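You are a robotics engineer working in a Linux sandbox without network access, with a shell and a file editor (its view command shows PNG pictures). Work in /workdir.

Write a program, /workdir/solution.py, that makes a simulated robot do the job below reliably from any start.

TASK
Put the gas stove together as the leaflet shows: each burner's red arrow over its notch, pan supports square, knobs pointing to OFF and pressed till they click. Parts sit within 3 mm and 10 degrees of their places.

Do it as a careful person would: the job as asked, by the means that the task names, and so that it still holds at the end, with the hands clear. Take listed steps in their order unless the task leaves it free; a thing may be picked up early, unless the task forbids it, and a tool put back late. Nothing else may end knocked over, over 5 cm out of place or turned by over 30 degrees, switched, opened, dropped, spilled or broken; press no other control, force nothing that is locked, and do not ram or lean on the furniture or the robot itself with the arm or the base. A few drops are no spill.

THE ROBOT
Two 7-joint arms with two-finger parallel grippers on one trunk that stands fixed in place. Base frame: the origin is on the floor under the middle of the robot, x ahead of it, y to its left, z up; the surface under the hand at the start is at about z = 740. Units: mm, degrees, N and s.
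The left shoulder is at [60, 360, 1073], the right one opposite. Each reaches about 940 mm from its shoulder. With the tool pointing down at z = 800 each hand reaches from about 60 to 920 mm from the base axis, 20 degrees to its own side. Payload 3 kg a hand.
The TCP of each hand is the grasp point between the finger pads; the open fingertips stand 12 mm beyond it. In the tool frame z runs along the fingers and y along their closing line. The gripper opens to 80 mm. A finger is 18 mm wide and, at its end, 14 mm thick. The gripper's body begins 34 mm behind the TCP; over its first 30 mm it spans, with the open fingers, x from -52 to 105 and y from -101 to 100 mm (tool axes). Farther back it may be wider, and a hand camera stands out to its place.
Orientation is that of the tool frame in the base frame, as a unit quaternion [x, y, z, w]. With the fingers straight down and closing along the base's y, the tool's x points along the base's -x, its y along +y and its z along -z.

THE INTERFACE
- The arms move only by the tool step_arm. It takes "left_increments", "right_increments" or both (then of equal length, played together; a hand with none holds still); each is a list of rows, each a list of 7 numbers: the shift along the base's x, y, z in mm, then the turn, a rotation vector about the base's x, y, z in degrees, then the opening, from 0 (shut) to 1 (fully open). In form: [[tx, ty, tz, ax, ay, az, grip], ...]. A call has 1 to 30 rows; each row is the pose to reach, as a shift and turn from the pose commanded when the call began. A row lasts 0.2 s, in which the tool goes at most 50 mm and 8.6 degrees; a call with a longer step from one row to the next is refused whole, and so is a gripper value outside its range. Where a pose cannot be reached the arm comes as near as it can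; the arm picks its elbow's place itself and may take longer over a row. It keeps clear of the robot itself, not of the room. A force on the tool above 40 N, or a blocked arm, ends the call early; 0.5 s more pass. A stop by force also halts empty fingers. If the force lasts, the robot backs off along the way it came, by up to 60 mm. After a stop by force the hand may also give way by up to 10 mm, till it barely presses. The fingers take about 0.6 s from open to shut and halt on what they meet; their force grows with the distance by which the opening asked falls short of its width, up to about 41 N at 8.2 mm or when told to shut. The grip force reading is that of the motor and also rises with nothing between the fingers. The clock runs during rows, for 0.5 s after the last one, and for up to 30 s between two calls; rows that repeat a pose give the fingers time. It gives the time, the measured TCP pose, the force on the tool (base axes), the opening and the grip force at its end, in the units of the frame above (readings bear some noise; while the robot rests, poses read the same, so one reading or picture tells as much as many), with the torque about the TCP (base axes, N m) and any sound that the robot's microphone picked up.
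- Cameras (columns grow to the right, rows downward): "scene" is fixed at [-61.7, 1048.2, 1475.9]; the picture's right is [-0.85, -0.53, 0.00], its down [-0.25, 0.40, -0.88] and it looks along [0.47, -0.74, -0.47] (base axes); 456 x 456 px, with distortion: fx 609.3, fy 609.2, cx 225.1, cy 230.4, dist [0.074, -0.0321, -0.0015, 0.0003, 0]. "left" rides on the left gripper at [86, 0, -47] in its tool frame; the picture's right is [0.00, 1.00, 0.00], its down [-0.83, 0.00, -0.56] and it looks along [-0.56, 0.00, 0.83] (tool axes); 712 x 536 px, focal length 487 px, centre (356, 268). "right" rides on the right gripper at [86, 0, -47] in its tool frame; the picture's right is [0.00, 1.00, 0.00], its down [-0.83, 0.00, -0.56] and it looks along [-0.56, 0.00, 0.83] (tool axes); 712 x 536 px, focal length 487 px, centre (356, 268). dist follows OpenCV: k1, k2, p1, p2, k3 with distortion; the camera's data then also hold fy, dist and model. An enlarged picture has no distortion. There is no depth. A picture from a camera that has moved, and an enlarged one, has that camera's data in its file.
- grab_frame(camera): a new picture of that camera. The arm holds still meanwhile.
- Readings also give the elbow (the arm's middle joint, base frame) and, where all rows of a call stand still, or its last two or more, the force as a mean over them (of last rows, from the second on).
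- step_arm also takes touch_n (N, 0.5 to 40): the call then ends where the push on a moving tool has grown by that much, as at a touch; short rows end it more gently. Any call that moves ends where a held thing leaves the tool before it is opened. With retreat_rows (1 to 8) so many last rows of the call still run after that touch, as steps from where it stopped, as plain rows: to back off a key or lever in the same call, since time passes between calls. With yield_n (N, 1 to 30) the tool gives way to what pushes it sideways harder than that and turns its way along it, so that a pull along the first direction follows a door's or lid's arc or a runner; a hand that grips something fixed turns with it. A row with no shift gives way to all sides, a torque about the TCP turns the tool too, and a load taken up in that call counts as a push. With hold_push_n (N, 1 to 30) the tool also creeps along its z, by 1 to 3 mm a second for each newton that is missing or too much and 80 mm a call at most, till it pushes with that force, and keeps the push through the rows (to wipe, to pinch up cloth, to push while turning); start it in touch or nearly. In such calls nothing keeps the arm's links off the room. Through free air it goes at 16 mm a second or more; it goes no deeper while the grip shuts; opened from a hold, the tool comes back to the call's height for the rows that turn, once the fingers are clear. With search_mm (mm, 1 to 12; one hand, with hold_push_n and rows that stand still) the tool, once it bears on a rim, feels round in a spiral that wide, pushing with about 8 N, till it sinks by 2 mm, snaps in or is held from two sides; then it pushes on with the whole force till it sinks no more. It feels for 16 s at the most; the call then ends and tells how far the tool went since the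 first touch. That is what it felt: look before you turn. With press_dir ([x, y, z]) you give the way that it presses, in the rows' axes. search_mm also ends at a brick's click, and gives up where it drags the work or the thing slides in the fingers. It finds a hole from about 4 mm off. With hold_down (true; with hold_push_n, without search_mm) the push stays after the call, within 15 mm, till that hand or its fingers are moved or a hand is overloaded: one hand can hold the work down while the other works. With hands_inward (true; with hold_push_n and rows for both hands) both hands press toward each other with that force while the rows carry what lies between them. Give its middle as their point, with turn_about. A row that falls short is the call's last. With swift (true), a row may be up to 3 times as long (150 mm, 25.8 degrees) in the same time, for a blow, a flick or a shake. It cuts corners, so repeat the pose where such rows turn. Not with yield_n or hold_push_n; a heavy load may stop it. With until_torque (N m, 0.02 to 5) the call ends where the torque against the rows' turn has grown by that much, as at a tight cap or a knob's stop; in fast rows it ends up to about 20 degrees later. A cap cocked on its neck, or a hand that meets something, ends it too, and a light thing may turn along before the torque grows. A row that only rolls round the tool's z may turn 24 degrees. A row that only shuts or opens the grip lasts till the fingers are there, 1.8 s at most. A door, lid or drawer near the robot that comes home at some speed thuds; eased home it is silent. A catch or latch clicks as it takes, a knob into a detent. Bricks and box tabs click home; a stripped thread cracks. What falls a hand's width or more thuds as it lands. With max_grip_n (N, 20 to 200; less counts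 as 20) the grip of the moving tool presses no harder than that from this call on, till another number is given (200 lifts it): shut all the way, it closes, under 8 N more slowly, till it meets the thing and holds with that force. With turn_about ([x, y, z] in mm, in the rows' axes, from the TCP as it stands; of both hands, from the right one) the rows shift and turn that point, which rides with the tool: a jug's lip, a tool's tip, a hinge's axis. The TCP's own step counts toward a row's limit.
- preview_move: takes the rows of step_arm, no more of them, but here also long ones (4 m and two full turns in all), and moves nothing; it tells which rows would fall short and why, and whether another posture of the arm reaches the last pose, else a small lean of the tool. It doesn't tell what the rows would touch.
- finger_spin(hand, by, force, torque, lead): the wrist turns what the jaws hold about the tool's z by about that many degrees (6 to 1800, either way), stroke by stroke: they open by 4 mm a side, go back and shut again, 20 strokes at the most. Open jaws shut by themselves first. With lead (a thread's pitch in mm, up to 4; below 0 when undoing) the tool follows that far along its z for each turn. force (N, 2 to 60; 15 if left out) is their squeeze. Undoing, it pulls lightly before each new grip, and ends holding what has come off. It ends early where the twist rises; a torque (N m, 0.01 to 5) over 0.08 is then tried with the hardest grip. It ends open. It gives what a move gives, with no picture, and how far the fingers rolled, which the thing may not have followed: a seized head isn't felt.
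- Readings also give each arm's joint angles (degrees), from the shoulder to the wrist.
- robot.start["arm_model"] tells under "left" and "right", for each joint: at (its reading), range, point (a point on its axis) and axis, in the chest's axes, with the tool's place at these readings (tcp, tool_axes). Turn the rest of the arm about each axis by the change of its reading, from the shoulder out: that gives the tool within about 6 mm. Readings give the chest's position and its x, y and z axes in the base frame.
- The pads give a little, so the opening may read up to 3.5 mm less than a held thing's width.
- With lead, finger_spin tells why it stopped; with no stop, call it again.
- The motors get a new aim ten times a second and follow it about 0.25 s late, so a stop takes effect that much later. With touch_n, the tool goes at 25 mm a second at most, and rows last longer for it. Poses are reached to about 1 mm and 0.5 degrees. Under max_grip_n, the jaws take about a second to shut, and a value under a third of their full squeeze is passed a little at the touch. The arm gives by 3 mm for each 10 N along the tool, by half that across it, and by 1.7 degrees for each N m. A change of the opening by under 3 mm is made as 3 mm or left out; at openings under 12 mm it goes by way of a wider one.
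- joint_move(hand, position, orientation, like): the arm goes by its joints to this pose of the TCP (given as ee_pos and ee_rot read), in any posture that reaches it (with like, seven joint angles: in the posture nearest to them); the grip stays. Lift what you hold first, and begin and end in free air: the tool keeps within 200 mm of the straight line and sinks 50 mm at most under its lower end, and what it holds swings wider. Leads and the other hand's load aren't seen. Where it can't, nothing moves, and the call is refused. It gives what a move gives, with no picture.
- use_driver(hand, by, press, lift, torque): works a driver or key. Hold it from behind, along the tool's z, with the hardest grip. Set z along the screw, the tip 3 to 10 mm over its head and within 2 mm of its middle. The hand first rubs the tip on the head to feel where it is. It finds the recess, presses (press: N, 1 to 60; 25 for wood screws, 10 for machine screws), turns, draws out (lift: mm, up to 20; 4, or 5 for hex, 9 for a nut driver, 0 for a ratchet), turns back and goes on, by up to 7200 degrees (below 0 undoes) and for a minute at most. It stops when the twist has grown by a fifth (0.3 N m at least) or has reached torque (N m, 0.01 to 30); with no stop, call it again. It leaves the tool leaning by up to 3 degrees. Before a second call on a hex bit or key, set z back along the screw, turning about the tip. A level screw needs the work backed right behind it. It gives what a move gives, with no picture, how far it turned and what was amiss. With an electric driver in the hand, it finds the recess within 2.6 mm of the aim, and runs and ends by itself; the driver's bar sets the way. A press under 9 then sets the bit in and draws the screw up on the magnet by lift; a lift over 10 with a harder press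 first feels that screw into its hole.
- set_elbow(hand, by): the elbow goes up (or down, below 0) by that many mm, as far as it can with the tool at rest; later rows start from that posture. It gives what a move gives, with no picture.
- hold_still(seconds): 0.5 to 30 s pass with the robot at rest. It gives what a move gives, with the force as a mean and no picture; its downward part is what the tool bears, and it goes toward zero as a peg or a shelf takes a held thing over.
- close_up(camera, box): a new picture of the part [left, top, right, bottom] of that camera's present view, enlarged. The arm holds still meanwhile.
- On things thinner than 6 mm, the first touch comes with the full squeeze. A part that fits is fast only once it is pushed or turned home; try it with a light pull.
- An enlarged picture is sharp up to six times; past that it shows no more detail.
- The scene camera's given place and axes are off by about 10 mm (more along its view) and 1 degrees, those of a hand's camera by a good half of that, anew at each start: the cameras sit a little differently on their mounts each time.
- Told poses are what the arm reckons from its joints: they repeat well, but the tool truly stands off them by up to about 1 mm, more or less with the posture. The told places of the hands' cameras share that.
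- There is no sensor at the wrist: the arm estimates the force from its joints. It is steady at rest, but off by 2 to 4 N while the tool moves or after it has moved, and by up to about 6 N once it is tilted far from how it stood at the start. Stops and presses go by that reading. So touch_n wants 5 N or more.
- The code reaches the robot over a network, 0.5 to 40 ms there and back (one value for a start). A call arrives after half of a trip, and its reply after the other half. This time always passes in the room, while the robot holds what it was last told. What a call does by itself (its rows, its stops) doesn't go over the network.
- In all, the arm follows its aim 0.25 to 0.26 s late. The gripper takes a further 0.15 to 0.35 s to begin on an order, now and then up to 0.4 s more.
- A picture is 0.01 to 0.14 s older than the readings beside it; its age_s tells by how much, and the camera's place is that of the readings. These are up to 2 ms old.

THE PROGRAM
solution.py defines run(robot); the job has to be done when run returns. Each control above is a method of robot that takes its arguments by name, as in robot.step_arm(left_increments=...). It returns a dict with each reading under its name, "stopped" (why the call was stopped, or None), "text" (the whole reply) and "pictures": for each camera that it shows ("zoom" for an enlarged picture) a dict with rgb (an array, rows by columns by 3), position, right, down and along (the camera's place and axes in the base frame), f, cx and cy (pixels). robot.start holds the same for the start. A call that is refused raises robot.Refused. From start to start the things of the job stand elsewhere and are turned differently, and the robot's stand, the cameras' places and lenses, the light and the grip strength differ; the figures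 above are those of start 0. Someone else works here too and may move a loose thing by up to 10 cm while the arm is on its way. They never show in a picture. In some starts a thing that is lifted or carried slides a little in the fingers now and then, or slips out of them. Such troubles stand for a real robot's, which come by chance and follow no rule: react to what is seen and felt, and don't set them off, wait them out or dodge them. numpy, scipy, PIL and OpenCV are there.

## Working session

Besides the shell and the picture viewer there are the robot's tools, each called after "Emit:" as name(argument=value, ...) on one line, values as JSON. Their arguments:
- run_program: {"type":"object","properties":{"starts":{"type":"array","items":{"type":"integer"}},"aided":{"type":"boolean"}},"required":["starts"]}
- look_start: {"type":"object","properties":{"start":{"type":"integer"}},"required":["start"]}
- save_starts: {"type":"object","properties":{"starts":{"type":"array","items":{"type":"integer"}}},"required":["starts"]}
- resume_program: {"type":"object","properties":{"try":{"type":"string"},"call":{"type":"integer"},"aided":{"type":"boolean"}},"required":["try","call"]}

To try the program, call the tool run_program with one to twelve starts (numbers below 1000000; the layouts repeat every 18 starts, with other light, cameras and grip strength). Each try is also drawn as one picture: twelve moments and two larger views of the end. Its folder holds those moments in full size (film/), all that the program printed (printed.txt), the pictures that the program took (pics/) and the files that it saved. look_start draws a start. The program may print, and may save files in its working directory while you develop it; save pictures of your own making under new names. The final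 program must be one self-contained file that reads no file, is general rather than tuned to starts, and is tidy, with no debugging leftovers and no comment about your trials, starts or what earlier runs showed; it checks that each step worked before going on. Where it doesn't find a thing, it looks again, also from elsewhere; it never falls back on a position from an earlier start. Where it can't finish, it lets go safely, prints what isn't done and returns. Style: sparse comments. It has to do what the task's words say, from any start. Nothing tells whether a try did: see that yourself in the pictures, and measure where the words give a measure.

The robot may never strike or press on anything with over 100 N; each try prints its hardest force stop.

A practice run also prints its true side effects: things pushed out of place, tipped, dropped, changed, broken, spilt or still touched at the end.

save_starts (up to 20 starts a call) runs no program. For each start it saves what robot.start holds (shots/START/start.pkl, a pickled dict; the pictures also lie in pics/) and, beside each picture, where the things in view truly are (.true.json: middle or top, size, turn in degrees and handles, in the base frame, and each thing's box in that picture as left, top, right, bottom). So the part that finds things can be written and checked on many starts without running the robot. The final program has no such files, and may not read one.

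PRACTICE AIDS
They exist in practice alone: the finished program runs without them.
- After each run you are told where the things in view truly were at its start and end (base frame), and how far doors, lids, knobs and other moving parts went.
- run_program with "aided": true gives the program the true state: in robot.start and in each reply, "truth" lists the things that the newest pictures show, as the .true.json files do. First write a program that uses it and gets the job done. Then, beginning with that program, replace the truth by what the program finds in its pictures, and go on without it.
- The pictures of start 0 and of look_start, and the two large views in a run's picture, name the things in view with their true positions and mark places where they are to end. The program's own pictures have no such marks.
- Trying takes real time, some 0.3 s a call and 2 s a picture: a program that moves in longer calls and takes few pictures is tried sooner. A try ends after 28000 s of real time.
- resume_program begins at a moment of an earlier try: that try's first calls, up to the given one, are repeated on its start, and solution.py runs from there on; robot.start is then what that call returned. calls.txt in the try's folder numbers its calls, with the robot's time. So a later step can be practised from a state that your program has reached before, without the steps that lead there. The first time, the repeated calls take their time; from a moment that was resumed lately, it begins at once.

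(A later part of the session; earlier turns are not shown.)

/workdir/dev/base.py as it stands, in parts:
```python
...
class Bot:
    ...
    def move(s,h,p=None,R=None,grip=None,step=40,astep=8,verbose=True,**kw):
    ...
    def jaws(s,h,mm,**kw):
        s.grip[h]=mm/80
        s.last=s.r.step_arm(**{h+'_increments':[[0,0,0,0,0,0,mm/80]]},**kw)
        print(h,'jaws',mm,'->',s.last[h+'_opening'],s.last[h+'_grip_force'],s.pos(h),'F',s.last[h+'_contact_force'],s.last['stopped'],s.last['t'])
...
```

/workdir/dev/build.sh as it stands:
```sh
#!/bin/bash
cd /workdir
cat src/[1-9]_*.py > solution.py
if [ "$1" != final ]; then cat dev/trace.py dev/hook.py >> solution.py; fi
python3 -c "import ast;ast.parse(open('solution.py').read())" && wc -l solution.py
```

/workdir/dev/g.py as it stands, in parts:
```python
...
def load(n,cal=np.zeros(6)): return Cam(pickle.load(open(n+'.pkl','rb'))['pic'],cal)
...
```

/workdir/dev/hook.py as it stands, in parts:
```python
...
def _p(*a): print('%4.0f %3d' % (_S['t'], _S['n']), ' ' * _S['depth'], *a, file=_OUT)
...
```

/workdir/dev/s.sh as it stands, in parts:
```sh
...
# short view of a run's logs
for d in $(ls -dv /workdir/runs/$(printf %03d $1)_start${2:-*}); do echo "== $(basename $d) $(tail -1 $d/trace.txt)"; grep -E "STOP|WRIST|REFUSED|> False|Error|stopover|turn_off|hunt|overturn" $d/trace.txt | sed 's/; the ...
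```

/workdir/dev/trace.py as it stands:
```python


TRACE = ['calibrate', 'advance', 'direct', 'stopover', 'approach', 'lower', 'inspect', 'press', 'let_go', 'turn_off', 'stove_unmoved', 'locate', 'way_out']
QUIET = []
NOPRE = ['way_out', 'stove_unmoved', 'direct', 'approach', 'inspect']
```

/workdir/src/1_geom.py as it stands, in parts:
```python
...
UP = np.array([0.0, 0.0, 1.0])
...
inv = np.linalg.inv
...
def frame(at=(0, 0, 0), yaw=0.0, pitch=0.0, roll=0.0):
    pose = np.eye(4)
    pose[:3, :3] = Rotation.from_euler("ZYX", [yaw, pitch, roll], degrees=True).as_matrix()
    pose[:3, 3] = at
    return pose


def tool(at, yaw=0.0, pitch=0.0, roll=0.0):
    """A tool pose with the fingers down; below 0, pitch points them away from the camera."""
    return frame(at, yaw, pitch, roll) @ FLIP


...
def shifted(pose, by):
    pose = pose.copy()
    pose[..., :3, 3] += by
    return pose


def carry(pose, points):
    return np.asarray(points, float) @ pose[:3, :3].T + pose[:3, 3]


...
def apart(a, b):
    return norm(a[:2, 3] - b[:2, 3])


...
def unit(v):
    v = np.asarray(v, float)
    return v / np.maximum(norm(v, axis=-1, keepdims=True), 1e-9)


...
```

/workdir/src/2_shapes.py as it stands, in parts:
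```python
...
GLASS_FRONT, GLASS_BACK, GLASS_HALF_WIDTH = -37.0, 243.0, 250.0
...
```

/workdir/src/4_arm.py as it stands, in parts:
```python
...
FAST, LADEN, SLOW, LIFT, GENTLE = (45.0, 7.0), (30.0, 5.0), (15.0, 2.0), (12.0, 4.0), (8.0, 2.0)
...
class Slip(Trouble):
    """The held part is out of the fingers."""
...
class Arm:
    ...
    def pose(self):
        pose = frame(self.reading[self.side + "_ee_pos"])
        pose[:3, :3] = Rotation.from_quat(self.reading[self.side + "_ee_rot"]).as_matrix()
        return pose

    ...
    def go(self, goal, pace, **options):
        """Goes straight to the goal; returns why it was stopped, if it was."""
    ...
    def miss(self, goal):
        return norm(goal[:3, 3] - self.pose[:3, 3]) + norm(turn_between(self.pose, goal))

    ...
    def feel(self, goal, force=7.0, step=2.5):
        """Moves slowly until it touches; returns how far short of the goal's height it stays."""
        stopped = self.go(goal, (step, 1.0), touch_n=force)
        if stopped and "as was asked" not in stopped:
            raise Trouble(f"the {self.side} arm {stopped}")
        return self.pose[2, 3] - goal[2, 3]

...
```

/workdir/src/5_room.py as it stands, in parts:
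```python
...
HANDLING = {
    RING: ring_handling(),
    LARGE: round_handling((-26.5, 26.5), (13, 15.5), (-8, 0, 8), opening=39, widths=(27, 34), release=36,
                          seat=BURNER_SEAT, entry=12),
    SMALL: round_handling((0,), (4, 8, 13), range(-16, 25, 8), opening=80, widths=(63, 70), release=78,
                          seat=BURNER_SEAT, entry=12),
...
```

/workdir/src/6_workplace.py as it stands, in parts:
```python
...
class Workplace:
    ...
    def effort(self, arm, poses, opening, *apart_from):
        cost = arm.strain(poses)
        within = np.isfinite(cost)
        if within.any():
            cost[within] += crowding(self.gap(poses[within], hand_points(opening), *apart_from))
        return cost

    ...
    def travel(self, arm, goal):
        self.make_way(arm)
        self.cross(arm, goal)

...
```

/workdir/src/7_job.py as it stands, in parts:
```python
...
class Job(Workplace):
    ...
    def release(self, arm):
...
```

Emit:
run_program(starts=[1021,1025,1015,1023])

```text
start 1021: the program ran to its end; ended at 546 s after 448 calls; force stops 0; side effects: none; picture: runs/037_start1021/film.png
truly, at the start (base frame, mm): burner drip ring middle [601.0, 237.0, 746.0], turned -64.0 degrees; large brass burner middle [473.0, 44.0, 754.0], turned 106.0 degrees; pan support middle [822.0, 224.0, 765.0], turned -9.0 degrees; burner drip ring middle [616.0, -557.0, 746.0], turned 38.0 degrees; small brass burner middle [472.0, -356.0, 754.0], turned 92.0 degrees; pan support middle [910.0, -546.0, 765.0], turned -145.0 degrees; gas knob middle [503.0, -97.0, 752.0], turned -56.0 degrees; gas knob middle [463.0, -164.0, 752.0], turned 22.0 degrees; gas stove middle [702.0, -150.0, 784.0], turned -90.0 degrees
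truly, at the end (base frame, mm): burner drip ring middle [724.0, -23.0, 814.0], turned -69.0 degrees; large brass burner middle [723.0, -21.0, 830.0], turned -90.0 degrees; pan support middle [722.0, -23.0, 836.0], turned 0.0 degrees; burner drip ring middle [723.0, -278.0, 814.0], turned 39.0 degrees; small brass burner middle [723.0, -277.0, 830.0], turned -90.0 degrees; pan support middle [724.0, -279.0, 836.0], turned -90.0 degrees; gas knob middle [595.0, -183.0, 822.0], turned -90.0 degrees; gas knob middle [595.0, -117.0, 822.0], turned -89.0 degrees; gas stove middle [702.0, -150.0, 784.0], turned -90.0 degrees

start 1025: the program ran to its end; ended at 574 s after 457 calls; force stops 0; side effects: none; picture: runs/037_start1025/film.png
truly, at the start (base frame, mm): burner drip ring middle [502.0, 264.0, 746.0], turned -110.0 degrees; large brass burner middle [447.0, 48.0, 754.0], turned 87.0 degrees; pan support middle [733.0, 301.0, 765.0], turned 65.0 degrees; burner drip ring middle [520.0, -526.0, 746.0], turned -153.0 degrees; small brass burner middle [437.0, -303.0, 754.0], turned -58.0 degrees; pan support middle [755.0, -574.0, 765.0], turned 161.0 degrees; gas knob middle [421.0, -108.0, 752.0], turned 96.0 degrees; gas knob middle [469.0, -173.0, 752.0], turned 107.0 degrees; gas stove middle [652.0, -150.0, 784.0], turned -90.0 degrees
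truly, at the end (base frame, mm): burner drip ring middle [673.0, -22.0, 814.0], turned -94.0 degrees; large brass burner middle [673.0, -22.0, 830.0], turned -90.0 degrees; pan support middle [673.0, -22.0, 836.0], turned 90.0 degrees; burner drip ring middle [673.0, -278.0, 814.0], turned -151.0 degrees; small brass burner middle [673.0, -278.0, 830.0], turned -90.0 degrees; pan support middle [673.0, -278.0, 836.0], turned -180.0 degrees; gas knob middle [545.0, -117.0, 822.0], turned -88.0 degrees; gas knob middle [545.0, -183.0, 822.0], turned -89.0 degrees; gas stove middle [652.0, -150.0, 784.0], turned -90.0 degrees
pan support: it slipped from the left hand

start 1015: the program ran to its end; ended at 555 s after 452 calls; force stops 0; side effects: none; picture: runs/037_start1015/film.png
truly, at the start (base frame, mm): burner drip ring middle [492.0, 236.0, 746.0], turned 93.0 degrees; large brass burner middle [472.0, 39.0, 754.0], turned -141.0 degrees; pan support middle [725.0, 233.0, 765.0], turned -33.0 degrees; burner drip ring middle [522.0, -645.0, 746.0], turned -90.0 degrees; small brass burner middle [486.0, -440.0, 754.0], turned -36.0 degrees; pan support middle [855.0, -658.0, 765.0], turned -69.0 degrees; gas knob middle [469.0, -184.0, 752.0], turned 177.0 degrees; gas knob middle [497.0, -115.0, 752.0], turned 179.0 degrees; gas stove middle [702.0, -200.0, 784.0], turned -90.0 degrees
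truly, at the end (base frame, mm): burner drip ring middle [722.0, -72.0, 814.0], turned 63.0 degrees; large brass burner middle [723.0, -72.0, 830.0], turned -90.0 degrees; pan support middle [723.0, -72.0, 836.0], turned 0.0 degrees; burner drip ring middle [722.0, -329.0, 814.0], turned -89.0 degrees; small brass burner middle [724.0, -328.0, 830.0], turned -90.0 degrees; pan support middle [724.0, -329.0, 836.0], turned 0.0 degrees; gas knob middle [595.0, -167.0, 822.0], turned -88.0 degrees; gas knob middle [595.0, -233.0, 822.0], turned -90.0 degrees; gas stove middle [702.0, -200.0, 784.0], turned -90.0 degrees

start 1023: the program ran to its end; ended at 560 s after 431 calls; force stops 0; side effects: none; picture: runs/037_start1023/film.png
truly, at the start (base frame, mm): burner drip ring middle [453.0, 259.0, 746.0], turned -125.0 degrees; large brass burner middle [421.0, 12.0, 754.0], turned 180.0 degrees; pan support middle [727.0, 245.0, 765.0], turned 50.0 degrees; burner drip ring middle [479.0, -623.0, 746.0], turned 159.0 degrees; small brass burner middle [412.0, -416.0, 754.0], turned 88.0 degrees; pan support middle [742.0, -604.0, 765.0], turned -138.0 degrees; gas knob middle [416.0, -91.0, 752.0], turned 121.0 degrees; gas knob middle [430.0, -217.0, 752.0], turned -142.0 degrees; gas stove middle [652.0, -200.0, 784.0], turned -90.0 degrees
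truly, at the end (base frame, mm): burner drip ring middle [673.0, -73.0, 814.0], turned -157.0 degrees; large brass burner middle [673.0, -72.0, 830.0], turned -90.0 degrees; pan support middle [672.0, -73.0, 836.0], turned 90.0 degrees; burner drip ring middle [672.0, -328.0, 814.0], turned 157.0 degrees; small brass burner middle [674.0, -328.0, 830.0], turned -90.0 degrees; pan support middle [673.0, -328.0, 836.0], turned -180.0 degrees; gas knob middle [545.0, -233.0, 822.0], turned -91.0 degrees; gas knob middle [545.0, -167.0, 822.0], turned -91.0 degrees; gas stove middle [652.0, -200.0, 784.0], turned -90.0 degrees
```

```bash
cd /workdir && grep -h -E "stove_unmoved|way_out" runs/037*/trace.txt | sort | cut -c9- | sort | uniq -c; head -300 runs/034_start1021/calls.txt | awk '{printf "%s:%s:%s ", $1, $2, substr($4,1,1)}'; cat > solution.py <<'EOF'
def run(robot):
    s = robot.start
    print("\n".join(l for l in s.get("text").splitlines() if any(k in l for k in ("force", "stop", "heard", "ee_pos"))))
    print(s.get("stopped"))
EOF
cp solution.py dev/peek.py
```

```text
      1    way_out -> [ 0.  -4.7  0. ]
      3    way_out -> [ 0. -0.  0.]
     14    way_out -> [-0.  0.  0.]
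     12    way_out -> [-0. -0.  0.]
      3    way_out -> [0. 0. 0.]
      1   stove_unmoved -> True
1:3.0:s 2:3.0:p 3:4.7:s 4:5.7:h 5:5.8:g 6:8.7:s 7:8.8:p 8:12.9:s 9:13.9:h 10:13.9:g 11:14.0:p 12:16.6:s 13:17.6:h 14:17.6:g 15:17.7:p 16:21.8:s 17:22.8:h 18:22.8:g 19:22.9:p 20:25.6:s 21:26.7:h 22:26.7:g 23:26.8:p 24:28.5:s 25:29.5:h 26:29.6:g 27:29.7:p 28:31.4:s 29:32.4:h 30:32.5:g 31:32.6:p 32:34.7:s 33:35.8:h 34:35.8:g 35:40.7:s 36:40.8:p 37:43.9:s 38:44.9:h 39:44.9:g 40:45.0:p 41:47.5:s 42:48.5:h 43:48.6:g 44:48.7:p 45:52.8:s 46:53.8:h 47:53.8:g 48:53.9:p 49:56.6:s 50:57.6:h 51:57.7:g 52:57.8:p 53:60.3:s 54:61.3:h 55:61.3:g 56:61.5:p 57:63.4:s 58:64.4:h 59:64.4:g 60:64.5:p 61:66.7:s 62:67.7:h 63:67.7:g 64:67.8:p 65:69.9:s 66:71.0:h 67:71.0:g 68:71.1:p 69:73.6:s 70:74.6:h 71:74.6:g 72:78.1:p 73:80.6:s 74:81.6:h 75:81.7:g 76:83.2:p 77:85.3:s 78:86.3:h 79:86.4:g 80:91.5:s 81:91.6:p 82:95.8:s 83:96.9:h 84:96.9:g 85:99.7:p 86:102.7:s 87:103.8:h 88:103.8:g 89:104.5:p 90:105.8:s 91:107.9:s 92:109.0:h 93:109.0:g 94:112.6:s 95:113.6:h 96:113.7:g 97:114.9:s 98:117.4:s 99:118.5:s 100:121.3:s 101:122.4:s 102:126.1:s 103:127.2:s 104:128.2:h 105:128.3:g 106:129.7:s 107:130.7:h 108:130.7:g 109:132.0:s 110:134.3:s 111:135.9:s 112:137.6:s 113:140.1:s 114:140.1:p 115:142.2:s 116:143.2:h 117:143.3:g 118:143.3:p 119:144.7:s 120:145.7:h 121:145.7:g 122:150.3:s 123:150.3:p 124:152.4:s 125:154.8:s 126:155.8:h 127:155.8:g 128:159.7:s 129:160.7:h 130:160.7:g 131:161.9:s 132:163.1:s 133:164.2:s 134:165.3:s 135:167.8:s 136:169.2:s 137:171.9:s 138:173.0:s 139:176.1:s 140:177.3:s 141:178.3:h 142:178.3:g 143:179.5:s 144:180.7:s 145:181.7:h 146:181.7:g 147:182.9:s 148:185.2:s 149:186.7:s 150:188.2:s 151:189.9:s 152:190.0:p 153:192.1:s 154:193.1:h 155:193.1:g 156:193.2:p 157:194.9:s 158:195.9:h 159:196.0:g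 160:197.1:p 161:198.2:s 162:201.1:s 163:202.1:h 164:202.2:g 165:205.1:s 166:206.1:h 167:206.1:g 168:207.4:s 169:208.5:s 170:211.0:s 171:212.2:s 172:213.9:s 173:215.3:s 174:219.6:s 175:223.9:s 176:225.0:s 177:226.1:h 178:226.1:g 179:227.3:s 180:228.3:h 181:228.3:g 182:229.5:s 183:231.6:s 184:232.8:s 185:234.5:s 186:238.0:s 187:241.6:s 188:241.6:p 189:246.4:s 190:247.5:h 191:247.5:g 192:247.6:p 193:249.4:s 194:250.5:h 195:250.5:g 196:255.2:s 197:255.2:p 198:255.2:p 199:255.3:p 200:256.6:s 201:259.3:s 202:260.3:h 203:260.3:g 204:263.1:s 205:264.1:h 206:264.1:g 207:265.4:s 208:267.9:s 209:269.0:s 210:270.8:s 211:272.2:s 212:276.7:s 213:281.2:s 214:282.3:s 215:283.3:h 216:283.4:g 217:284.7:s 218:285.9:s 219:286.9:h 220:286.9:g 221:288.1:s 222:290.2:s 223:291.3:s 224:293.0:s 225:293.1:p 226:298.0:s 227:299.0:h 228:299.1:g 229:299.1:p 230:300.6:s 231:301.7:h 232:301.7:g 233:305.0:s 234:305.0:p 235:306.1:s 236:310.2:s 237:311.2:h 238:311.3:g 239:314.2:s 240:315.2:h 241:315.3:g 242:316.6:s 243:319.1:s 244:320.2:s 245:322.0:s 246:323.6:s 247:326.5:s 248:328.0:s 249:329.0:h 250:329.0:g 251:330.4:s 252:332.3:s 253:333.3:h 254:333.4:g 255:334.6:s 256:335.7:s 257:337.4:s 258:338.6:s 259:340.3:s 260:340.3:p 261:342.4:s 262:343.5:h 263:343.5:g 264:343.6:p 265:344.9:s 266:345.9:h 267:345.9:g 268:350.4:s 269:350.5:p 270:352.0:s 271:355.1:s 272:356.2:h 273:356.2:g 274:358.4:s 275:359.5:h 276:359.5:g 277:360.8:s 278:363.3:s 279:364.4:s 280:366.2:s 281:368.0:s 282:371.3:s 283:372.9:s 284:373.9:h 285:373.9:g 286:375.4:s 287:377.1:s 288:378.2:s 289:379.9:s 290:380.0:p 291:383.7:s 292:384.7:h 293:384.8:g 294:384.8:p 295:386.4:s 296:387.4:h 297:387.4:g 298:391.7:s 299:391.7:p 300:391.7:p 
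```

Emit:
resume_program(try="034_start1021", call=160)

```text
start 1021: the program ran to its end; ended at 197 s after 0 calls; force stops 1, the hardest at 40 N; side effects: none; picture: runs/038_start1021/film.png
truly, at the start (base frame, mm): burner drip ring middle [601.0, 237.0, 746.0], turned -64.0 degrees; large brass burner middle [473.0, 44.0, 754.0], turned 106.0 degrees; pan support middle [822.0, 224.0, 765.0], turned -9.0 degrees; burner drip ring middle [616.0, -557.0, 746.0], turned 38.0 degrees; small brass burner middle [472.0, -356.0, 754.0], turned 92.0 degrees; pan support middle [910.0, -546.0, 765.0], turned -145.0 degrees; gas knob middle [503.0, -97.0, 752.0], turned -56.0 degrees; gas knob middle [463.0, -164.0, 752.0], turned 22.0 degrees; gas stove middle [702.0, -150.0, 784.0], turned -90.0 degrees
truly, at the end (base frame, mm): burner drip ring middle [723.0, -22.0, 814.0], turned -66.0 degrees; large brass burner middle [473.0, 44.0, 754.0], turned 106.0 degrees; pan support middle [822.0, 224.0, 765.0], turned -9.0 degrees; burner drip ring middle [723.0, -278.0, 814.0], turned 38.0 degrees; small brass burner middle [472.0, -356.0, 754.0], turned 92.0 degrees; pan support middle [910.0, -546.0, 765.0], turned -145.0 degrees; gas knob middle [503.0, -97.0, 752.0], turned -56.0 degrees; gas knob middle [463.0, -164.0, 752.0], turned 22.0 degrees; gas stove middle [702.0, -150.0, 784.0], turned -90.0 degrees; stove leaflet middle [1010.0, -157.0, 873.0], turned -91.0 degrees

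None
```

Emit:
resume_program(try="034_start1021", call=136)

```text
start 1021: the program ran to its end; ended at 169 s after 0 calls; force stops 1, the hardest at 40 N; side effects: stove tray1 is still touched; picture: runs/039_start1021/film.png
truly, at the start (base frame, mm): burner drip ring middle [601.0, 237.0, 746.0], turned -64.0 degrees; large brass burner middle [473.0, 44.0, 754.0], turned 106.0 degrees; pan support middle [822.0, 224.0, 765.0], turned -9.0 degrees; burner drip ring middle [616.0, -557.0, 746.0], turned 38.0 degrees; small brass burner middle [472.0, -356.0, 754.0], turned 92.0 degrees; pan support middle [910.0, -546.0, 765.0], turned -145.0 degrees; gas knob middle [503.0, -97.0, 752.0], turned -56.0 degrees; gas knob middle [463.0, -164.0, 752.0], turned 22.0 degrees; gas stove middle [702.0, -150.0, 784.0], turned -90.0 degrees
truly, at the end (base frame, mm): burner drip ring middle [723.0, -22.0, 814.0], turned -66.0 degrees; large brass burner middle [473.0, 44.0, 754.0], turned 106.0 degrees; pan support middle [822.0, 224.0, 765.0], turned -9.0 degrees; burner drip ring middle [616.0, -557.0, 746.0], turned 38.0 degrees; small brass burner middle [472.0, -356.0, 754.0], turned 92.0 degrees; pan support middle [910.0, -546.0, 765.0], turned -145.0 degrees; gas knob middle [503.0, -97.0, 752.0], turned -56.0 degrees; gas knob middle [463.0, -164.0, 752.0], turned 22.0 degrees
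left_ee_pos: [460.2, 589.4, 1072.9]
left_contact_force: [0.3, -0.9, 1.5]
left_mean force: [0.2, -0.77, 1.35]
left_grip_force: 0.0
right_ee_pos: [635.9, -629.0, 756.5]
right_contact_force: [-1.2, -0.5, 1.7]
right_mean force: [-0.73, -0.46, 0.89]
right_grip_force: 31.4
stops so far: 1, the hardest at 40 N
None
```

Emit:
resume_program(try="034_start1021", call=135)

```text
start 1021: the program ran to its end; ended at 168 s after 0 calls; force stops 1, the hardest at 40 N; side effects: none; picture: runs/040_start1021/film.png
truly, at the start (base frame, mm): burner drip ring middle [601.0, 237.0, 746.0], turned -64.0 degrees; large brass burner middle [473.0, 44.0, 754.0], turned 106.0 degrees; pan support middle [822.0, 224.0, 765.0], turned -9.0 degrees; burner drip ring middle [616.0, -557.0, 746.0], turned 38.0 degrees; small brass burner middle [472.0, -356.0, 754.0], turned 92.0 degrees; pan support middle [910.0, -546.0, 765.0], turned -145.0 degrees; gas knob middle [503.0, -97.0, 752.0], turned -56.0 degrees; gas knob middle [463.0, -164.0, 752.0], turned 22.0 degrees; gas stove middle [702.0, -150.0, 784.0], turned -90.0 degrees
truly, at the end (base frame, mm): burner drip ring middle [723.0, -22.0, 814.0], turned -66.0 degrees; large brass burner middle [473.0, 44.0, 754.0], turned 106.0 degrees; pan support middle [822.0, 224.0, 765.0], turned -9.0 degrees; burner drip ring middle [616.0, -557.0, 746.0], turned 38.0 degrees; small brass burner middle [472.0, -356.0, 754.0], turned 92.0 degrees; pan support middle [910.0, -546.0, 765.0], turned -145.0 degrees; gas knob middle [503.0, -97.0, 752.0], turned -56.0 degrees; gas knob middle [463.0, -164.0, 752.0], turned 22.0 degrees
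left_ee_pos: [460.2, 589.4, 1072.9]
left_contact_force: [0.5, -0.8, 1.4]
left_grip_force: 0.0
right_ee_pos: [636.0, -628.7, 755.9]
right_contact_force: [-0.3, -0.5, -0.1]
right_grip_force: 0.0
stops so far: 1, the hardest at 40 N
None
```

Emit:
resume_program(try="034_start1021", call=110)

```text
start 1021: the program ran to its end; ended at 134 s after 0 calls; force stops 1, the hardest at 40 N; side effects: stove tray0 is still touched; picture: runs/041_start1021/film.png
truly, at the start (base frame, mm): burner drip ring middle [601.0, 237.0, 746.0], turned -64.0 degrees; large brass burner middle [473.0, 44.0, 754.0], turned 106.0 degrees; pan support middle [822.0, 224.0, 765.0], turned -9.0 degrees; burner drip ring middle [616.0, -557.0, 746.0], turned 38.0 degrees; small brass burner middle [472.0, -356.0, 754.0], turned 92.0 degrees; pan support middle [910.0, -546.0, 765.0], turned -145.0 degrees; gas knob middle [503.0, -97.0, 752.0], turned -56.0 degrees; gas knob middle [463.0, -164.0, 752.0], turned 22.0 degrees; gas stove middle [702.0, -150.0, 784.0], turned -90.0 degrees
truly, at the end (base frame, mm): burner drip ring middle [723.0, -22.0, 821.0], turned -66.0 degrees; large brass burner middle [473.0, 44.0, 754.0], turned 106.0 degrees; pan support middle [822.0, 224.0, 765.0], turned -9.0 degrees; burner drip ring middle [616.0, -557.0, 746.0], turned 38.0 degrees; small brass burner middle [472.0, -356.0, 754.0], turned 92.0 degrees; pan support middle [910.0, -546.0, 765.0], turned -145.0 degrees; gas knob middle [503.0, -97.0, 752.0], turned -56.0 degrees; gas knob middle [463.0, -164.0, 752.0], turned 22.0 degrees; gas stove middle [702.0, -150.0, 784.0], turned -90.0 degrees; stove leaflet middle [1010.0, -157.0, 873.0], turned -91.0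 degrees
left_ee_pos: [744.7, 56.6, 833.0]
left_contact_force: [-2.3, -0.9, 0.5]
left_grip_force: 31.0
right_ee_pos: [461.5, -589.8, 1072.9]
right_contact_force: [-0.7, -0.3, -0.5]
right_grip_force: 0.0
stops so far: 1, the hardest at 40 N
None
```

Emit:
resume_program(try="034_start1021", call=99)

```text
start 1021: the program ran to its end; ended at 119 s after 0 calls; force stops 1, the hardest at 40 N; side effects: stove tray0 is still touched; picture: runs/042_start1021/film.png
truly, at the start (base frame, mm): burner drip ring middle [601.0, 237.0, 746.0], turned -64.0 degrees; large brass burner middle [473.0, 44.0, 754.0], turned 106.0 degrees; pan support middle [822.0, 224.0, 765.0], turned -9.0 degrees; burner drip ring middle [616.0, -557.0, 746.0], turned 38.0 degrees; small brass burner middle [472.0, -356.0, 754.0], turned 92.0 degrees; pan support middle [910.0, -546.0, 765.0], turned -145.0 degrees; gas knob middle [503.0, -97.0, 752.0], turned -56.0 degrees; gas knob middle [463.0, -164.0, 752.0], turned 22.0 degrees; gas stove middle [702.0, -150.0, 784.0], turned -90.0 degrees
truly, at the end (base frame, mm): burner drip ring middle [597.0, 238.0, 746.0], turned -69.0 degrees; large brass burner middle [473.0, 44.0, 754.0], turned 106.0 degrees; pan support middle [822.0, 224.0, 765.0], turned -9.0 degrees; burner drip ring middle [616.0, -557.0, 746.0], turned 38.0 degrees; small brass burner middle [472.0, -356.0, 754.0], turned 92.0 degrees; pan support middle [910.0, -546.0, 765.0], turned -145.0 degrees; gas knob middle [503.0, -97.0, 752.0], turned -56.0 degrees; gas knob middle [463.0, -164.0, 752.0], turned 22.0 degrees
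left_ee_pos: [621.8, 309.2, 758.6]
left_contact_force: [-1.7, -1.5, 2.3]
left_mean force: [-1.57, -0.99, 4.61]
left_grip_force: 31.0
right_ee_pos: [461.4, -590.0, 1072.8]
right_contact_force: [0.3, -0.1, -0.8]
right_mean force: [0.08, 0.25, -0.81]
right_grip_force: 0.1
stops so far: 1, the hardest at 40 N
stopped in row 1 (left hand): the force on the tool passed its limit at 40 N (the readings are from after the stop); the commanded pose is now the measured one
stopped in row 1 (left hand): the force on the tool passed its limit at 40 N (the readings are from after the stop); the commanded pose is now the measured one
```

```bash
cd /workdir && grep -B8 -A3 "way_out -> \[ 0.  -4.7" runs/037*/trace.txt | cut -c1-200; cat > dev/sab2.py <<'EOF'

_SAB = {}
_lower = Job.lower
_rng = np.random.default_rng(int(_tm.time() * 1000) % 100000)
def _lower2(self, arm, goal, nudges):
    sh = arm.load.shape; key = (sh, len(self.done)); n = _SAB[key] = _SAB.get(key, 0) + 1
    if n == 1 and len(nudges) > 1:
        how = HANDLING[sh]
        x, y, z = carry(inv(self.stove), arm.load.pose[:3, 3])
        edge = np.array([np.clip(x, GLASS_FRONT, GLASS_BACK), np.clip(y, -250, 250), z])
        away = unit([x, y, z] - edge)
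        at = carry(self.stove, edge + away * (sh.radius - _rng.uniform(3, 10)))
        away = self.stove[:3, :3] @ away
        goals = np.array([frame(at + UP * (2 + how.drop), yaw) @ inv(arm.grip) for yaw in range(0, 360, 10)])
        cost = self.effort(arm, goals, how.release, frame(at))
        if np.isfinite(cost.min()) and all(apart(frame(at), t.pose) > sh.radius + t.shape.radius or t.seated for t in self.things):
            g = goals[cost.argmin()]
            self.travel(arm, shifted(g, away * 28 + UP * 30))
            arm.move(shifted(g, away * 28), GENTLE)
            arm.feel(g)
            _p('SABOTAGE tuck', sh.name, at, arm.miss(g))
            self.release(arm)
            raise Slip('tucked for a test')
        _p('no tuck', sh.name)
    return _lower(self, arm, goal, nudges)
Job.lower = _lower2
EOF
cat > dev/sab3.py <<'EOF'

_complete = Job.complete
_rng = np.random.default_rng(int(_tm.time() * 1000) % 100000)
_WHEN = set(_rng.choice(8, 3, replace=False).tolist())
def _complete2(self, step):
    k = len(self.done)
    if k in _WHEN:
        _WHEN.discard(k)
        side = _rng.choice([1, -1]); arm = self.arms[side]
        arm.jaws(0)
        ways = [(y, yaw) for y in (100, 140, 180, 220) for yaw in range(0, 360, 20)]
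        poses = np.array([self.stove @ tool([GLASS_FRONT - 28, side * y, 0], yaw) for y, yaw in ways])
        cost = self.effort(arm, poses, 0) + _rng.uniform(0, 0.5, len(ways))
        if np.isfinite(cost.min()):
            p = poses[cost.argmin()]
            self.travel(arm, shifted(p, UP * 60)); arm.move(p, SLOW)
            arm.go(shifted(p, self.stove[:3, 0] * _rng.uniform(22, 34)), (3, 1))
            _p('SABOTAGE shove', k, side, arm.force)
            arm.go(p, SLOW); arm.go(shifted(p, UP * 80), SLOW)
    return _complete(self, step)
Job.complete = _complete2
EOF
dev/build.sh && cat dev/sab2.py >> solution.py
```

```text
runs/037_start1021/trace.txt- 166 142  advance drip ring -1
runs/037_start1021/trace.txt- 166 143   direct -> plan(7.9 right drip ring[639.9 -481.8 739.1 y0.1 l0.0] pick<620.5 -554.7 755.4 y-15 p-0 r-0> end<702.2 -354.8 822.5 y-15 p0 r35>)
runs/037_start1021/trace.txt- 169 146    fit drip ring (V146) [639.7 -482.2 739.0 y0.1 l0.1] 0.86  
runs/037_start1021/trace.txt- 174 149    fit drip ring (V146 V149) [639.5 -482.1 739.6 y0.1 l0.4] 0.77  
runs/037_start1021/trace.txt- 174 149    agree 0.88
runs/037_start1021/trace.txt- 174 149   approach -> True
runs/037_start1021/trace.txt- 177 151   feel short 0.5 lat [-0.2 -0.3] F [-0.5, 0.0, 0.3]  q [-5, 39, -13, 115, 17, 28, -16]
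runs/037_start1021/trace.txt- 178 152   shut 5.6 30.8
runs/037_start1021/trace.txt: 178 152   way_out -> [ 0.  -4.7  0. ]
runs/037_start1021/trace.txt- 182 154   lower right [722.9 -277.2 807.4 y0.1 l0.0] ..
runs/037_start1021/trace.txt- 188 159    fit drip ring (V159) [720.2 -275.4 837.5 y2.3 l0.4] 0.76  
runs/037_start1021/trace.txt- 192 163    fit drip ring (V163) [723.3 -276.9 835.6 y0.2 l0.2] 0.75  
1460 solution.py
```

Emit:
run_program(starts=[1025,1,2,3], aided=true)

```text
start 1025: the program ran to its end; ended at 897 s after 669 calls; force stops 0; side effects: none; picture: runs/043_start1025/film.png
truly, at the start (base frame, mm): burner drip ring middle [502.0, 264.0, 746.0], turned -110.0 degrees; large brass burner middle [447.0, 48.0, 754.0], turned 87.0 degrees; pan support middle [733.0, 301.0, 765.0], turned 65.0 degrees; burner drip ring middle [520.0, -526.0, 746.0], turned -153.0 degrees; small brass burner middle [437.0, -303.0, 754.0], turned -58.0 degrees; pan support middle [755.0, -574.0, 765.0], turned 161.0 degrees; gas knob middle [421.0, -108.0, 752.0], turned 96.0 degrees; gas knob middle [469.0, -173.0, 752.0], turned 107.0 degrees; gas stove middle [652.0, -150.0, 784.0], turned -90.0 degrees
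truly, at the end (base frame, mm): burner drip ring middle [673.0, -22.0, 814.0], turned -95.0 degrees; large brass burner middle [674.0, -22.0, 830.0], turned -90.0 degrees; pan support middle [672.0, -21.0, 836.0], turned 90.0 degrees; burner drip ring middle [672.0, -278.0, 814.0], turned -148.0 degrees; small brass burner middle [674.0, -278.0, 830.0], turned -90.0 degrees; pan support middle [673.0, -279.0, 836.0], turned 180.0 degrees; gas knob middle [545.0, -117.0, 822.0], turned -88.0 degrees; gas knob middle [545.0, -183.0, 822.0], turned -91.0 degrees; gas stove middle [652.0, -150.0, 784.0], turned -90.0 degrees
drip ring: it slipped from the right hand
large burner: tucked for a test
small burner: tucked for a test
pan support: tucked for a test
pan support: tucked for a test
knob: tucked for a test

start 1: the program ran to its end; ended at 670 s after 506 calls; force stops 0; side effects: none; picture: runs/043_start1/film.png
truly, at the start (base frame, mm): burner drip ring middle [525.0, 309.0, 746.0], turned -37.0 degrees; large brass burner middle [422.0, 55.0, 754.0], turned -11.0 degrees; pan support middle [782.0, 279.0, 765.0], turned 140.0 degrees; burner drip ring middle [508.0, -593.0, 746.0], turned 124.0 degrees; small brass burner middle [415.0, -329.0, 754.0], turned 65.0 degrees; pan support middle [777.0, -509.0, 765.0], turned -146.0 degrees; gas knob middle [399.0, -224.0, 752.0], turned 22.0 degrees; gas knob middle [439.0, -64.0, 752.0], turned -32.0 degrees; gas stove middle [652.0, -100.0, 784.0], turned -90.0 degrees
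truly, at the end (base frame, mm): burner drip ring middle [673.0, 28.0, 814.0], turned -38.0 degrees; large brass burner middle [673.0, 28.0, 830.0], turned -90.0 degrees; pan support middle [673.0, 29.0, 836.0], turned 180.0 degrees; burner drip ring middle [672.0, -229.0, 814.0], turned 125.0 degrees; small brass burner middle [673.0, -228.0, 830.0], turned -89.0 degrees; pan support middle [672.0, -228.0, 836.0], turned -180.0 degrees; gas knob middle [545.0, -67.0, 822.0], turned -90.0 degrees; gas knob middle [545.0, -133.0, 822.0], turned -90.0 degrees; gas stove middle [652.0, -100.0, 784.0], turned -90.0 degrees
large burner: tucked for a test
pan support: tucked for a test
pan support: tucked for a test

start 2: the program ran to its end; ended at 715 s after 547 calls; force stops 0; side effects: none; picture: runs/043_start2/film.png
truly, at the start (base frame, mm): burner drip ring middle [506.0, 205.0, 746.0], turned -89.0 degrees; large brass burner middle [449.0, -61.0, 754.0], turned -162.0 degrees; pan support middle [772.0, 219.0, 765.0], turned -21.0 degrees; burner drip ring middle [628.0, -639.0, 746.0], turned -87.0 degrees; small brass burner middle [479.0, -381.0, 754.0], turned -126.0 degrees; pan support middle [921.0, -599.0, 765.0], turned -91.0 degrees; gas knob middle [460.0, -257.0, 752.0], turned -104.0 degrees; gas knob middle [636.0, -510.0, 752.0], turned -36.0 degrees; gas stove middle [702.0, -200.0, 784.0], turned -90.0 degrees
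truly, at the end (base frame, mm): burner drip ring middle [723.0, -73.0, 814.0], turned -44.0 degrees; large brass burner middle [724.0, -72.0, 830.0], turned -90.0 degrees; pan support middle [723.0, -72.0, 836.0], turned -90.0 degrees; burner drip ring middle [723.0, -328.0, 814.0], turned -87.0 degrees; small brass burner middle [724.0, -328.0, 830.0], turned -90.0 degrees; pan support middle [724.0, -328.0, 836.0], turned 0.0 degrees; gas knob middle [595.0, -167.0, 822.0], turned -90.0 degrees; gas knob middle [595.0, -233.0, 822.0], turned -91.0 degrees; gas stove middle [702.0, -200.0, 784.0], turned -90.0 degrees
large burner: tucked for a test
small burner: tucked for a test
pan support: tucked for a test
pan support: tucked for a test

start 3: the program ran to its end; ended at 640 s after 515 calls; force stops 0; side effects: none; picture: runs/043_start3/film.png
truly, at the start (base frame, mm): burner drip ring middle [572.0, 285.0, 746.0], turned 123.0 degrees; large brass burner middle [497.0, 61.0, 754.0], turned -161.0 degrees; pan support middle [864.0, 332.0, 765.0], turned 76.0 degrees; burner drip ring middle [590.0, -600.0, 746.0], turned 89.0 degrees; small brass burner middle [467.0, -257.0, 754.0], turned 167.0 degrees; pan support middle [845.0, -483.0, 765.0], turned -133.0 degrees; gas knob middle [550.0, -133.0, 752.0], turned 173.0 degrees; gas knob middle [559.0, -225.0, 752.0], turned -8.0 degrees; gas stove middle [752.0, -100.0, 784.0], turned -90.0 degrees
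truly, at the end (base frame, mm): burner drip ring middle [772.0, 29.0, 814.0], turned 123.0 degrees; large brass burner middle [773.0, 28.0, 830.0], turned -91.0 degrees; pan support middle [772.0, 28.0, 836.0], turned 90.0 degrees; burner drip ring middle [774.0, -228.0, 814.0], turned 90.0 degrees; small brass burner middle [773.0, -228.0, 830.0], turned -90.0 degrees; pan support middle [773.0, -228.0, 836.0], turned 180.0 degrees; gas knob middle [645.0, -67.0, 822.0], turned -92.0 degrees; gas knob middle [645.0, -133.0, 822.0], turned -89.0 degrees; gas stove middle [752.0, -100.0, 784.0], turned -90.0 degrees
large burner: tucked for a test
pan support: tucked for a test
pan support: tucked for a test
```

```bash
cd /workdir && grep -h -E "SABOTAGE|no tuck|stove_unmoved|way_out -> .*[1-9]" runs/043*/trace.txt | cut -c1-110 | head -50; dev/build.sh && cat dev/sab3.py >> solution.py
```

```text
 116 100   no tuck drip ring
 159 133   no tuck drip ring
 215 170   SABOTAGE tuck large burner [475.4  54.9 739.9] 0.7912702168595396
 232 179  stove_unmoved -> True
 253 194   way_out -> [-14.5   0.    0. ]
 311 234   no tuck small burner
 380 282   SABOTAGE tuck pan support [714.3 219.3 740. ] 0.46335976365176257
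 394 290  stove_unmoved -> True
 413 302   way_out -> [ 0.  12.7  0. ]
 463 339   SABOTAGE tuck pan support [ 776.8 -423.4  738.8] 0.9658638740712107
 471 346  stove_unmoved -> True
 489 360   way_out -> [ -0.  -10.4   0. ]
 535 392   no tuck knob
 602 447   no tuck knob
 118 100   no tuck drip ring
 186 156  stove_unmoved -> True
 203 168   no tuck drip ring
 251 204   SABOTAGE tuck large burner [476.8  48.1 740.2] 1.5358470379377027
 262 211  stove_unmoved -> True
 315 251   way_out -> [-16.2   0.1   0. ]
 414 317   SABOTAGE tuck small burner [ 478.5 -302.7  739.8] 0.6592409604293052
 425 324  stove_unmoved -> True
 451 341   way_out -> [-10.8   0.    0. ]
 510 380   SABOTAGE tuck pan support [731.3 167.7 739.8] 0.8957671363545184
 524 388  stove_unmoved -> True
 543 400   way_out -> [ 0.  14.5  0. ]
 597 438   SABOTAGE tuck pan support [ 755.  -471.9  739.4] 1.0789611048118593
 606 445  stove_unmoved -> True
 620 457   way_out -> [ -0.  -13.3   0. ]
 672 496   no tuck knob
 743 552   SABOTAGE tuck knob [ 492.5 -172.7  739.4] 0.5892526999435799
 760 561  stove_unmoved -> True
 781 577   way_out -> [-10.1   0.    0. ]
 118 100   no tuck drip ring
 172 144   no tuck drip ring
 222 182   SABOTAGE tuck large burner [523.6 -60.9 739.2] 0.3570730384857303
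 229 189  stove_unmoved -> True
 247 202   way_out -> [-13.3  -0.    0. ]
 312 242   SABOTAGE tuck small burner [ 528.9 -380.5  739. ] 0.9757017095850442
 323 249  stove_unmoved -> True
 362 274   way_out -> [-13.6  -0.    0. ]
 421 315   SABOTAGE tuck pan support [773.3 117.2 740.8] 0.9094913507450164
 434 323  stove_unmoved -> True
 453 335   way_out -> [-0.  16.3  0. ]
 508 372   SABOTAGE tuck pan support [ 870.1 -507.5  738.2] 1.1040023302774034
 516 379  stove_unmoved -> True
 532 392   way_out -> [  8.3 -14.5   0. ]
 583 426   no tuck knob
 651 488   no tuck knob
 115 100   no tuck drip ring
1460 solution.py
```

Emit:
run_program(starts=[8,9,10,12,13,15], aided=true)

```text
start 8: the program ran to its end; ended at 559 s after 442 calls; force stops 0; side effects: none; picture: runs/044_start8/film.png
truly, at the start (base frame, mm): burner drip ring middle [522.0, 249.0, 746.0], turned -175.0 degrees; large brass burner middle [429.0, 11.0, 754.0], turned -79.0 degrees; pan support middle [860.0, 219.0, 765.0], turned -17.0 degrees; burner drip ring middle [443.0, -523.0, 746.0], turned -90.0 degrees; small brass burner middle [455.0, -274.0, 754.0], turned -173.0 degrees; pan support middle [664.0, -612.0, 765.0], turned 82.0 degrees; gas knob middle [373.0, -165.0, 752.0], turned 126.0 degrees; gas knob middle [441.0, -155.0, 752.0], turned 73.0 degrees; gas stove middle [652.0, -150.0, 784.0], turned -90.0 degrees
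truly, at the end (base frame, mm): burner drip ring middle [674.0, -21.0, 814.0], turned -175.0 degrees; large brass burner middle [674.0, -23.0, 830.0], turned -90.0 degrees; pan support middle [673.0, -23.0, 836.0], turned 0.0 degrees; burner drip ring middle [673.0, -279.0, 814.0], turned -90.0 degrees; small brass burner middle [673.0, -278.0, 830.0], turned -90.0 degrees; pan support middle [674.0, -278.0, 836.0], turned 90.0 degrees; gas knob middle [546.0, -116.0, 822.0], turned -90.0 degrees; gas knob middle [546.0, -182.0, 822.0], turned -88.0 degrees; gas stove middle [653.0, -150.0, 784.0], turned -90.0 degrees

start 9: the program ran to its end; ended at 623 s after 488 calls; force stops 0; side effects: none; picture: runs/044_start9/film.png
truly, at the start (base frame, mm): burner drip ring middle [566.0, 303.0, 746.0], turned -79.0 degrees; large brass burner middle [514.0, 91.0, 754.0], turned 52.0 degrees; pan support middle [784.0, 274.0, 765.0], turned 59.0 degrees; burner drip ring middle [673.0, -520.0, 746.0], turned -64.0 degrees; small brass burner middle [513.0, -300.0, 754.0], turned 171.0 degrees; pan support middle [912.0, -546.0, 765.0], turned 24.0 degrees; gas knob middle [557.0, -158.0, 752.0], turned 27.0 degrees; gas knob middle [522.0, -54.0, 752.0], turned 66.0 degrees; gas stove middle [752.0, -100.0, 784.0], turned -90.0 degrees
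truly, at the end (base frame, mm): burner drip ring middle [773.0, 28.0, 814.0], turned -79.0 degrees; large brass burner middle [773.0, 27.0, 830.0], turned -90.0 degrees; pan support middle [773.0, 28.0, 836.0], turned 90.0 degrees; burner drip ring middle [774.0, -227.0, 814.0], turned -64.0 degrees; small brass burner middle [774.0, -228.0, 830.0], turned -90.0 degrees; pan support middle [772.0, -228.0, 836.0], turned 90.0 degrees; gas knob middle [646.0, -134.0, 822.0], turned -90.0 degrees; gas knob middle [646.0, -68.0, 822.0], turned -89.0 degrees; gas stove middle [753.0, -100.0, 784.0], turned -90.0 degrees
large burner: it slipped from the left hand
large burner: it slipped from the left hand

start 10: the program ran to its end; ended at 911 s after 690 calls; force stops 1, the hardest at 40 N; side effects: none; picture: runs/044_start10/film.png
truly, at the start (base frame, mm): burner drip ring middle [495.0, 322.0, 746.0], turned -134.0 degrees; large brass burner middle [392.0, 49.0, 754.0], turned 47.0 degrees; pan support middle [727.0, 225.0, 765.0], turned -14.0 degrees; burner drip ring middle [465.0, -542.0, 746.0], turned -103.0 degrees; small brass burner middle [429.0, -360.0, 754.0], turned -143.0 degrees; pan support middle [687.0, -531.0, 765.0], turned -79.0 degrees; gas knob middle [418.0, -46.0, 752.0], turned -87.0 degrees; gas knob middle [459.0, -268.0, 752.0], turned -126.0 degrees; gas stove middle [652.0, -150.0, 784.0], turned -90.0 degrees
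truly, at the end (base frame, mm): burner drip ring middle [681.0, -23.0, 814.0], turned 134.0 degrees; large brass burner middle [680.0, -23.0, 830.0], turned -90.0 degrees; pan support middle [681.0, -22.0, 836.0], turned -1.0 degrees; burner drip ring middle [677.0, -278.0, 814.0], turned -104.0 degrees; small brass burner middle [677.0, -278.0, 830.0], turned -91.0 degrees; pan support middle [678.0, -279.0, 836.0], turned -90.0 degrees; gas knob middle [552.0, -116.0, 822.0], turned -91.0 degrees; gas knob middle [551.0, -182.0, 822.0], turned -91.0 degrees; gas stove middle [658.0, -150.0, 784.0], turned -91.0 degrees
knob: the knob would not go down
knob: the knob would not go down
pan support: it is not seen to sit in its place

start 12: the program ran to its end; ended at 716 s after 595 calls; force stops 2, the hardest at 73 N; side effects: none; picture: runs/044_start12/film.png
truly, at the start (base frame, mm): burner drip ring middle [489.0, 191.0, 746.0], turned 97.0 degrees; large brass burner middle [488.0, -20.0, 754.0], turned -61.0 degrees; pan support middle [711.0, 220.0, 765.0], turned 52.0 degrees; burner drip ring middle [567.0, -631.0, 746.0], turned -119.0 degrees; small brass burner middle [474.0, -414.0, 754.0], turned -130.0 degrees; pan support middle [788.0, -597.0, 765.0], turned -104.0 degrees; gas knob middle [501.0, -122.0, 752.0], turned -103.0 degrees; gas knob middle [515.0, -212.0, 752.0], turned -55.0 degrees; gas stove middle [702.0, -200.0, 784.0], turned -90.0 degrees
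truly, at the end (base frame, mm): burner drip ring middle [728.0, -74.0, 814.0], turned 141.0 degrees; large brass burner middle [727.0, -72.0, 830.0], turned -91.0 degrees; pan support middle [726.0, -73.0, 836.0], turned 89.0 degrees; burner drip ring middle [724.0, -329.0, 814.0], turned -119.0 degrees; small brass burner middle [725.0, -329.0, 830.0], turned -90.0 degrees; pan support middle [724.0, -328.0, 836.0], turned -90.0 degrees; gas knob middle [599.0, -166.0, 822.0], turned -90.0 degrees; gas knob middle [598.0, -232.0, 822.0], turned -88.0 degrees; gas stove middle [706.0, -201.0, 784.0], turned -91.0 degrees
knob: it is not seen to sit in its place

start 13: the program ran to its end; ended at 800 s after 658 calls; force stops 2, the hardest at 47 N; side effects: none; picture: runs/044_start13/film.png
truly, at the start (base frame, mm): burner drip ring middle [601.0, 237.0, 746.0], turned -64.0 degrees; large brass burner middle [473.0, 44.0, 754.0], turned 106.0 degrees; pan support middle [822.0, 224.0, 765.0], turned -9.0 degrees; burner drip ring middle [616.0, -557.0, 746.0], turned 38.0 degrees; small brass burner middle [472.0, -356.0, 754.0], turned 92.0 degrees; pan support middle [910.0, -546.0, 765.0], turned -145.0 degrees; gas knob middle [503.0, -97.0, 752.0], turned -56.0 degrees; gas knob middle [463.0, -164.0, 752.0], turned 22.0 degrees; gas stove middle [702.0, -150.0, 784.0], turned -90.0 degrees
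truly, at the end (base frame, mm): burner drip ring middle [724.0, -22.0, 814.0], turned -65.0 degrees; large brass burner middle [723.0, -22.0, 830.0], turned -90.0 degrees; pan support middle [723.0, -22.0, 836.0], turned 0.0 degrees; burner drip ring middle [725.0, -278.0, 814.0], turned 35.0 degrees; small brass burner middle [725.0, -278.0, 830.0], turned -92.0 degrees; pan support middle [727.0, -278.0, 836.0], turned -89.0 degrees; gas knob middle [597.0, -184.0, 822.0], turned -86.0 degrees; gas knob middle [597.0, -118.0, 822.0], turned -91.0 degrees; gas stove middle [704.0, -150.0, 784.0], turned -89.0 degrees
knob: it is not seen to sit in its place
pan support: it is not seen to sit in its place

start 15: the program ran to its end; ended at 809 s after 635 calls; force stops 1, the hardest at 40 N; side effects: none; picture: runs/044_start15/film.png
truly, at the start (base frame, mm): burner drip ring middle [453.0, 259.0, 746.0], turned -125.0 degrees; large brass burner middle [421.0, 12.0, 754.0], turned 180.0 degrees; pan support middle [727.0, 245.0, 765.0], turned 50.0 degrees; burner drip ring middle [479.0, -623.0, 746.0], turned 159.0 degrees; small brass burner middle [412.0, -416.0, 754.0], turned 88.0 degrees; pan support middle [742.0, -604.0, 765.0], turned -138.0 degrees; gas knob middle [416.0, -91.0, 752.0], turned 121.0 degrees; gas knob middle [430.0, -217.0, 752.0], turned -142.0 degrees; gas stove middle [652.0, -200.0, 784.0], turned -90.0 degrees
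truly, at the end (base frame, mm): burner drip ring middle [673.0, -73.0, 814.0], turned -158.0 degrees; large brass burner middle [674.0, -71.0, 830.0], turned -90.0 degrees; pan support middle [672.0, -73.0, 836.0], turned 90.0 degrees; burner drip ring middle [675.0, -328.0, 814.0], turned 157.0 degrees; small brass burner middle [675.0, -328.0, 830.0], turned -90.0 degrees; pan support middle [676.0, -329.0, 836.0], turned -179.0 degrees; gas knob middle [547.0, -234.0, 822.0], turned -91.0 degrees; gas knob middle [546.0, -168.0, 822.0], turned -87.0 degrees; gas stove middle [654.0, -200.0, 784.0], turned -90.0 degrees
knob: the knob would not go down
pan support: it is not seen to sit in its place
```

```bash
cd /workdir && for s in 10 12 13 15; do echo == $s; grep -h -E "SABOTAGE|STOP|stove_unmoved|locate| cal " runs/044_start$s/trace.txt | sed 's/; the commanded pose is now the measured one//; s/(the readings are from after the stop)//' | cut -c1-190 | awk '/ cal /{c=$0; next} {if(c)print c; c=""; print}' ; done
```

```text
== 10
   0   0  locate
  64  59    cal [4.25, -0.27, -5.4, -0.17, -0.45, -0.01] [545.3 -149.7 809.2 y-0.0 l0.0] 0.13 6
 277 203  SABOTAGE shove 3 -1 [-28.6, -0.4, 10.0]
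 379 276  STOP stopped in row 12 (right hand): the force on the tool passed its limit at 40 N ; t [496.6, -249.5, 808.6] 22.3 0.3 12
 379 276  SABOTAGE shove 5 -1 [0.9, 0.9, 0.1]
 441 317  SABOTAGE shove 6 1 [-11.7, 4.8, 4.9]
 548 399  stove_unmoved -> False
 548 399  locate
 621 456    cal [4.22, -0.41, -4.66, -0.16, -0.43, -0.03] [551.7 -148.7 808.6 y-0.7 l0.0] 0.10 6
 768 575  stove_unmoved -> True
 861 651  stove_unmoved -> True
== 12
   0   0  locate
  62  59    cal [-4.33, 6.77, -9.74, 0.55, -0.54, 0.01] [594.5 -199.0 807.6 y0.0 l0.0] 0.21 6
 130 112   STOP stopped in row 1 (left hand): the force on the tool passed its limit at 73 N ; the [723.6, 5.9, 828.9] 11.6 80.0 1
 151 126  SABOTAGE shove 1 1 [-26.5, 8.7, 10.6]
 294 230  SABOTAGE shove 4 1 [-6.7, 0.8, -0.5]
 450 356  STOP stopped in row 14 (left hand): the force on the tool passed its limit at 42 N ; th [548.1, -98.8, 806.7] 0.9 22.2 14
 450 356  SABOTAGE shove 7 1 [-1.1, 0.2, -0.7]
 527 422  stove_unmoved -> False
 527 422  locate
== 13
   0   0  locate
  64  59    cal [-5.38, 0.06, -0.43, 0.98, 0.24, 0.46] [593.9 -149.5 807.1 y-0.1 l0.0] 0.12 6
 156 129  STOP stopped in row 11 (right hand): the force on the tool passed its limit at 40 N ; t [546.9, -370.4, 807.2] 10.6 0.0 13
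 156 129  SABOTAGE shove 1 -1 [-3.2, -0.1, -0.4]
 284 224  STOP stopped in row 12 (right hand): the force on the tool passed its limit at 47 N ; t [546.8, -372.5, 806.8] 10.6 7.8 13
 284 224  SABOTAGE shove 3 -1 [-2.0, -0.5, -1.1]
 389 299  SABOTAGE shove 5 -1 [-2.8, 0.4, 1.2]
 581 459  stove_unmoved -> False
 581 459  locate
 680 546    cal [-5.28, -0.45, -0.37, 0.79, 0.28, -0.04] [596.0 -150.6 807.3 y1.0 l0.0] 0.32 6
 754 619  stove_unmoved -> True
== 15
   0   0  locate
  64  59    cal [-2.3, -2.16, -2.53, 0.19, -0.28, 0.21] [545.0 -200.3 808.2 y-0.2 l0.0] 0.08 6
 167 128  STOP stopped in row 12 (right hand): the force on the tool passed its limit at 40 N ; t [496.6, -422.7, 810.1] 80.0 6.2 12
 167 128  SABOTAGE shove 1 -1 [-1.4, 1.1, 0.1]
 331 248  SABOTAGE shove 4 -1 [-23.6, -1.4, 7.7]
 386 287  SABOTAGE shove 5 -1 [-28.1, -0.3, 8.9]
 593 455  stove_unmoved -> False
 593 455  locate
 661 514    cal [-2.22, -2.29, -2.29, 0.16, -0.28, 0.04] [546.7 -201.3 807.9 y0.4 l0.0] 0.18 6
 757 593  stove_unmoved -> True
```

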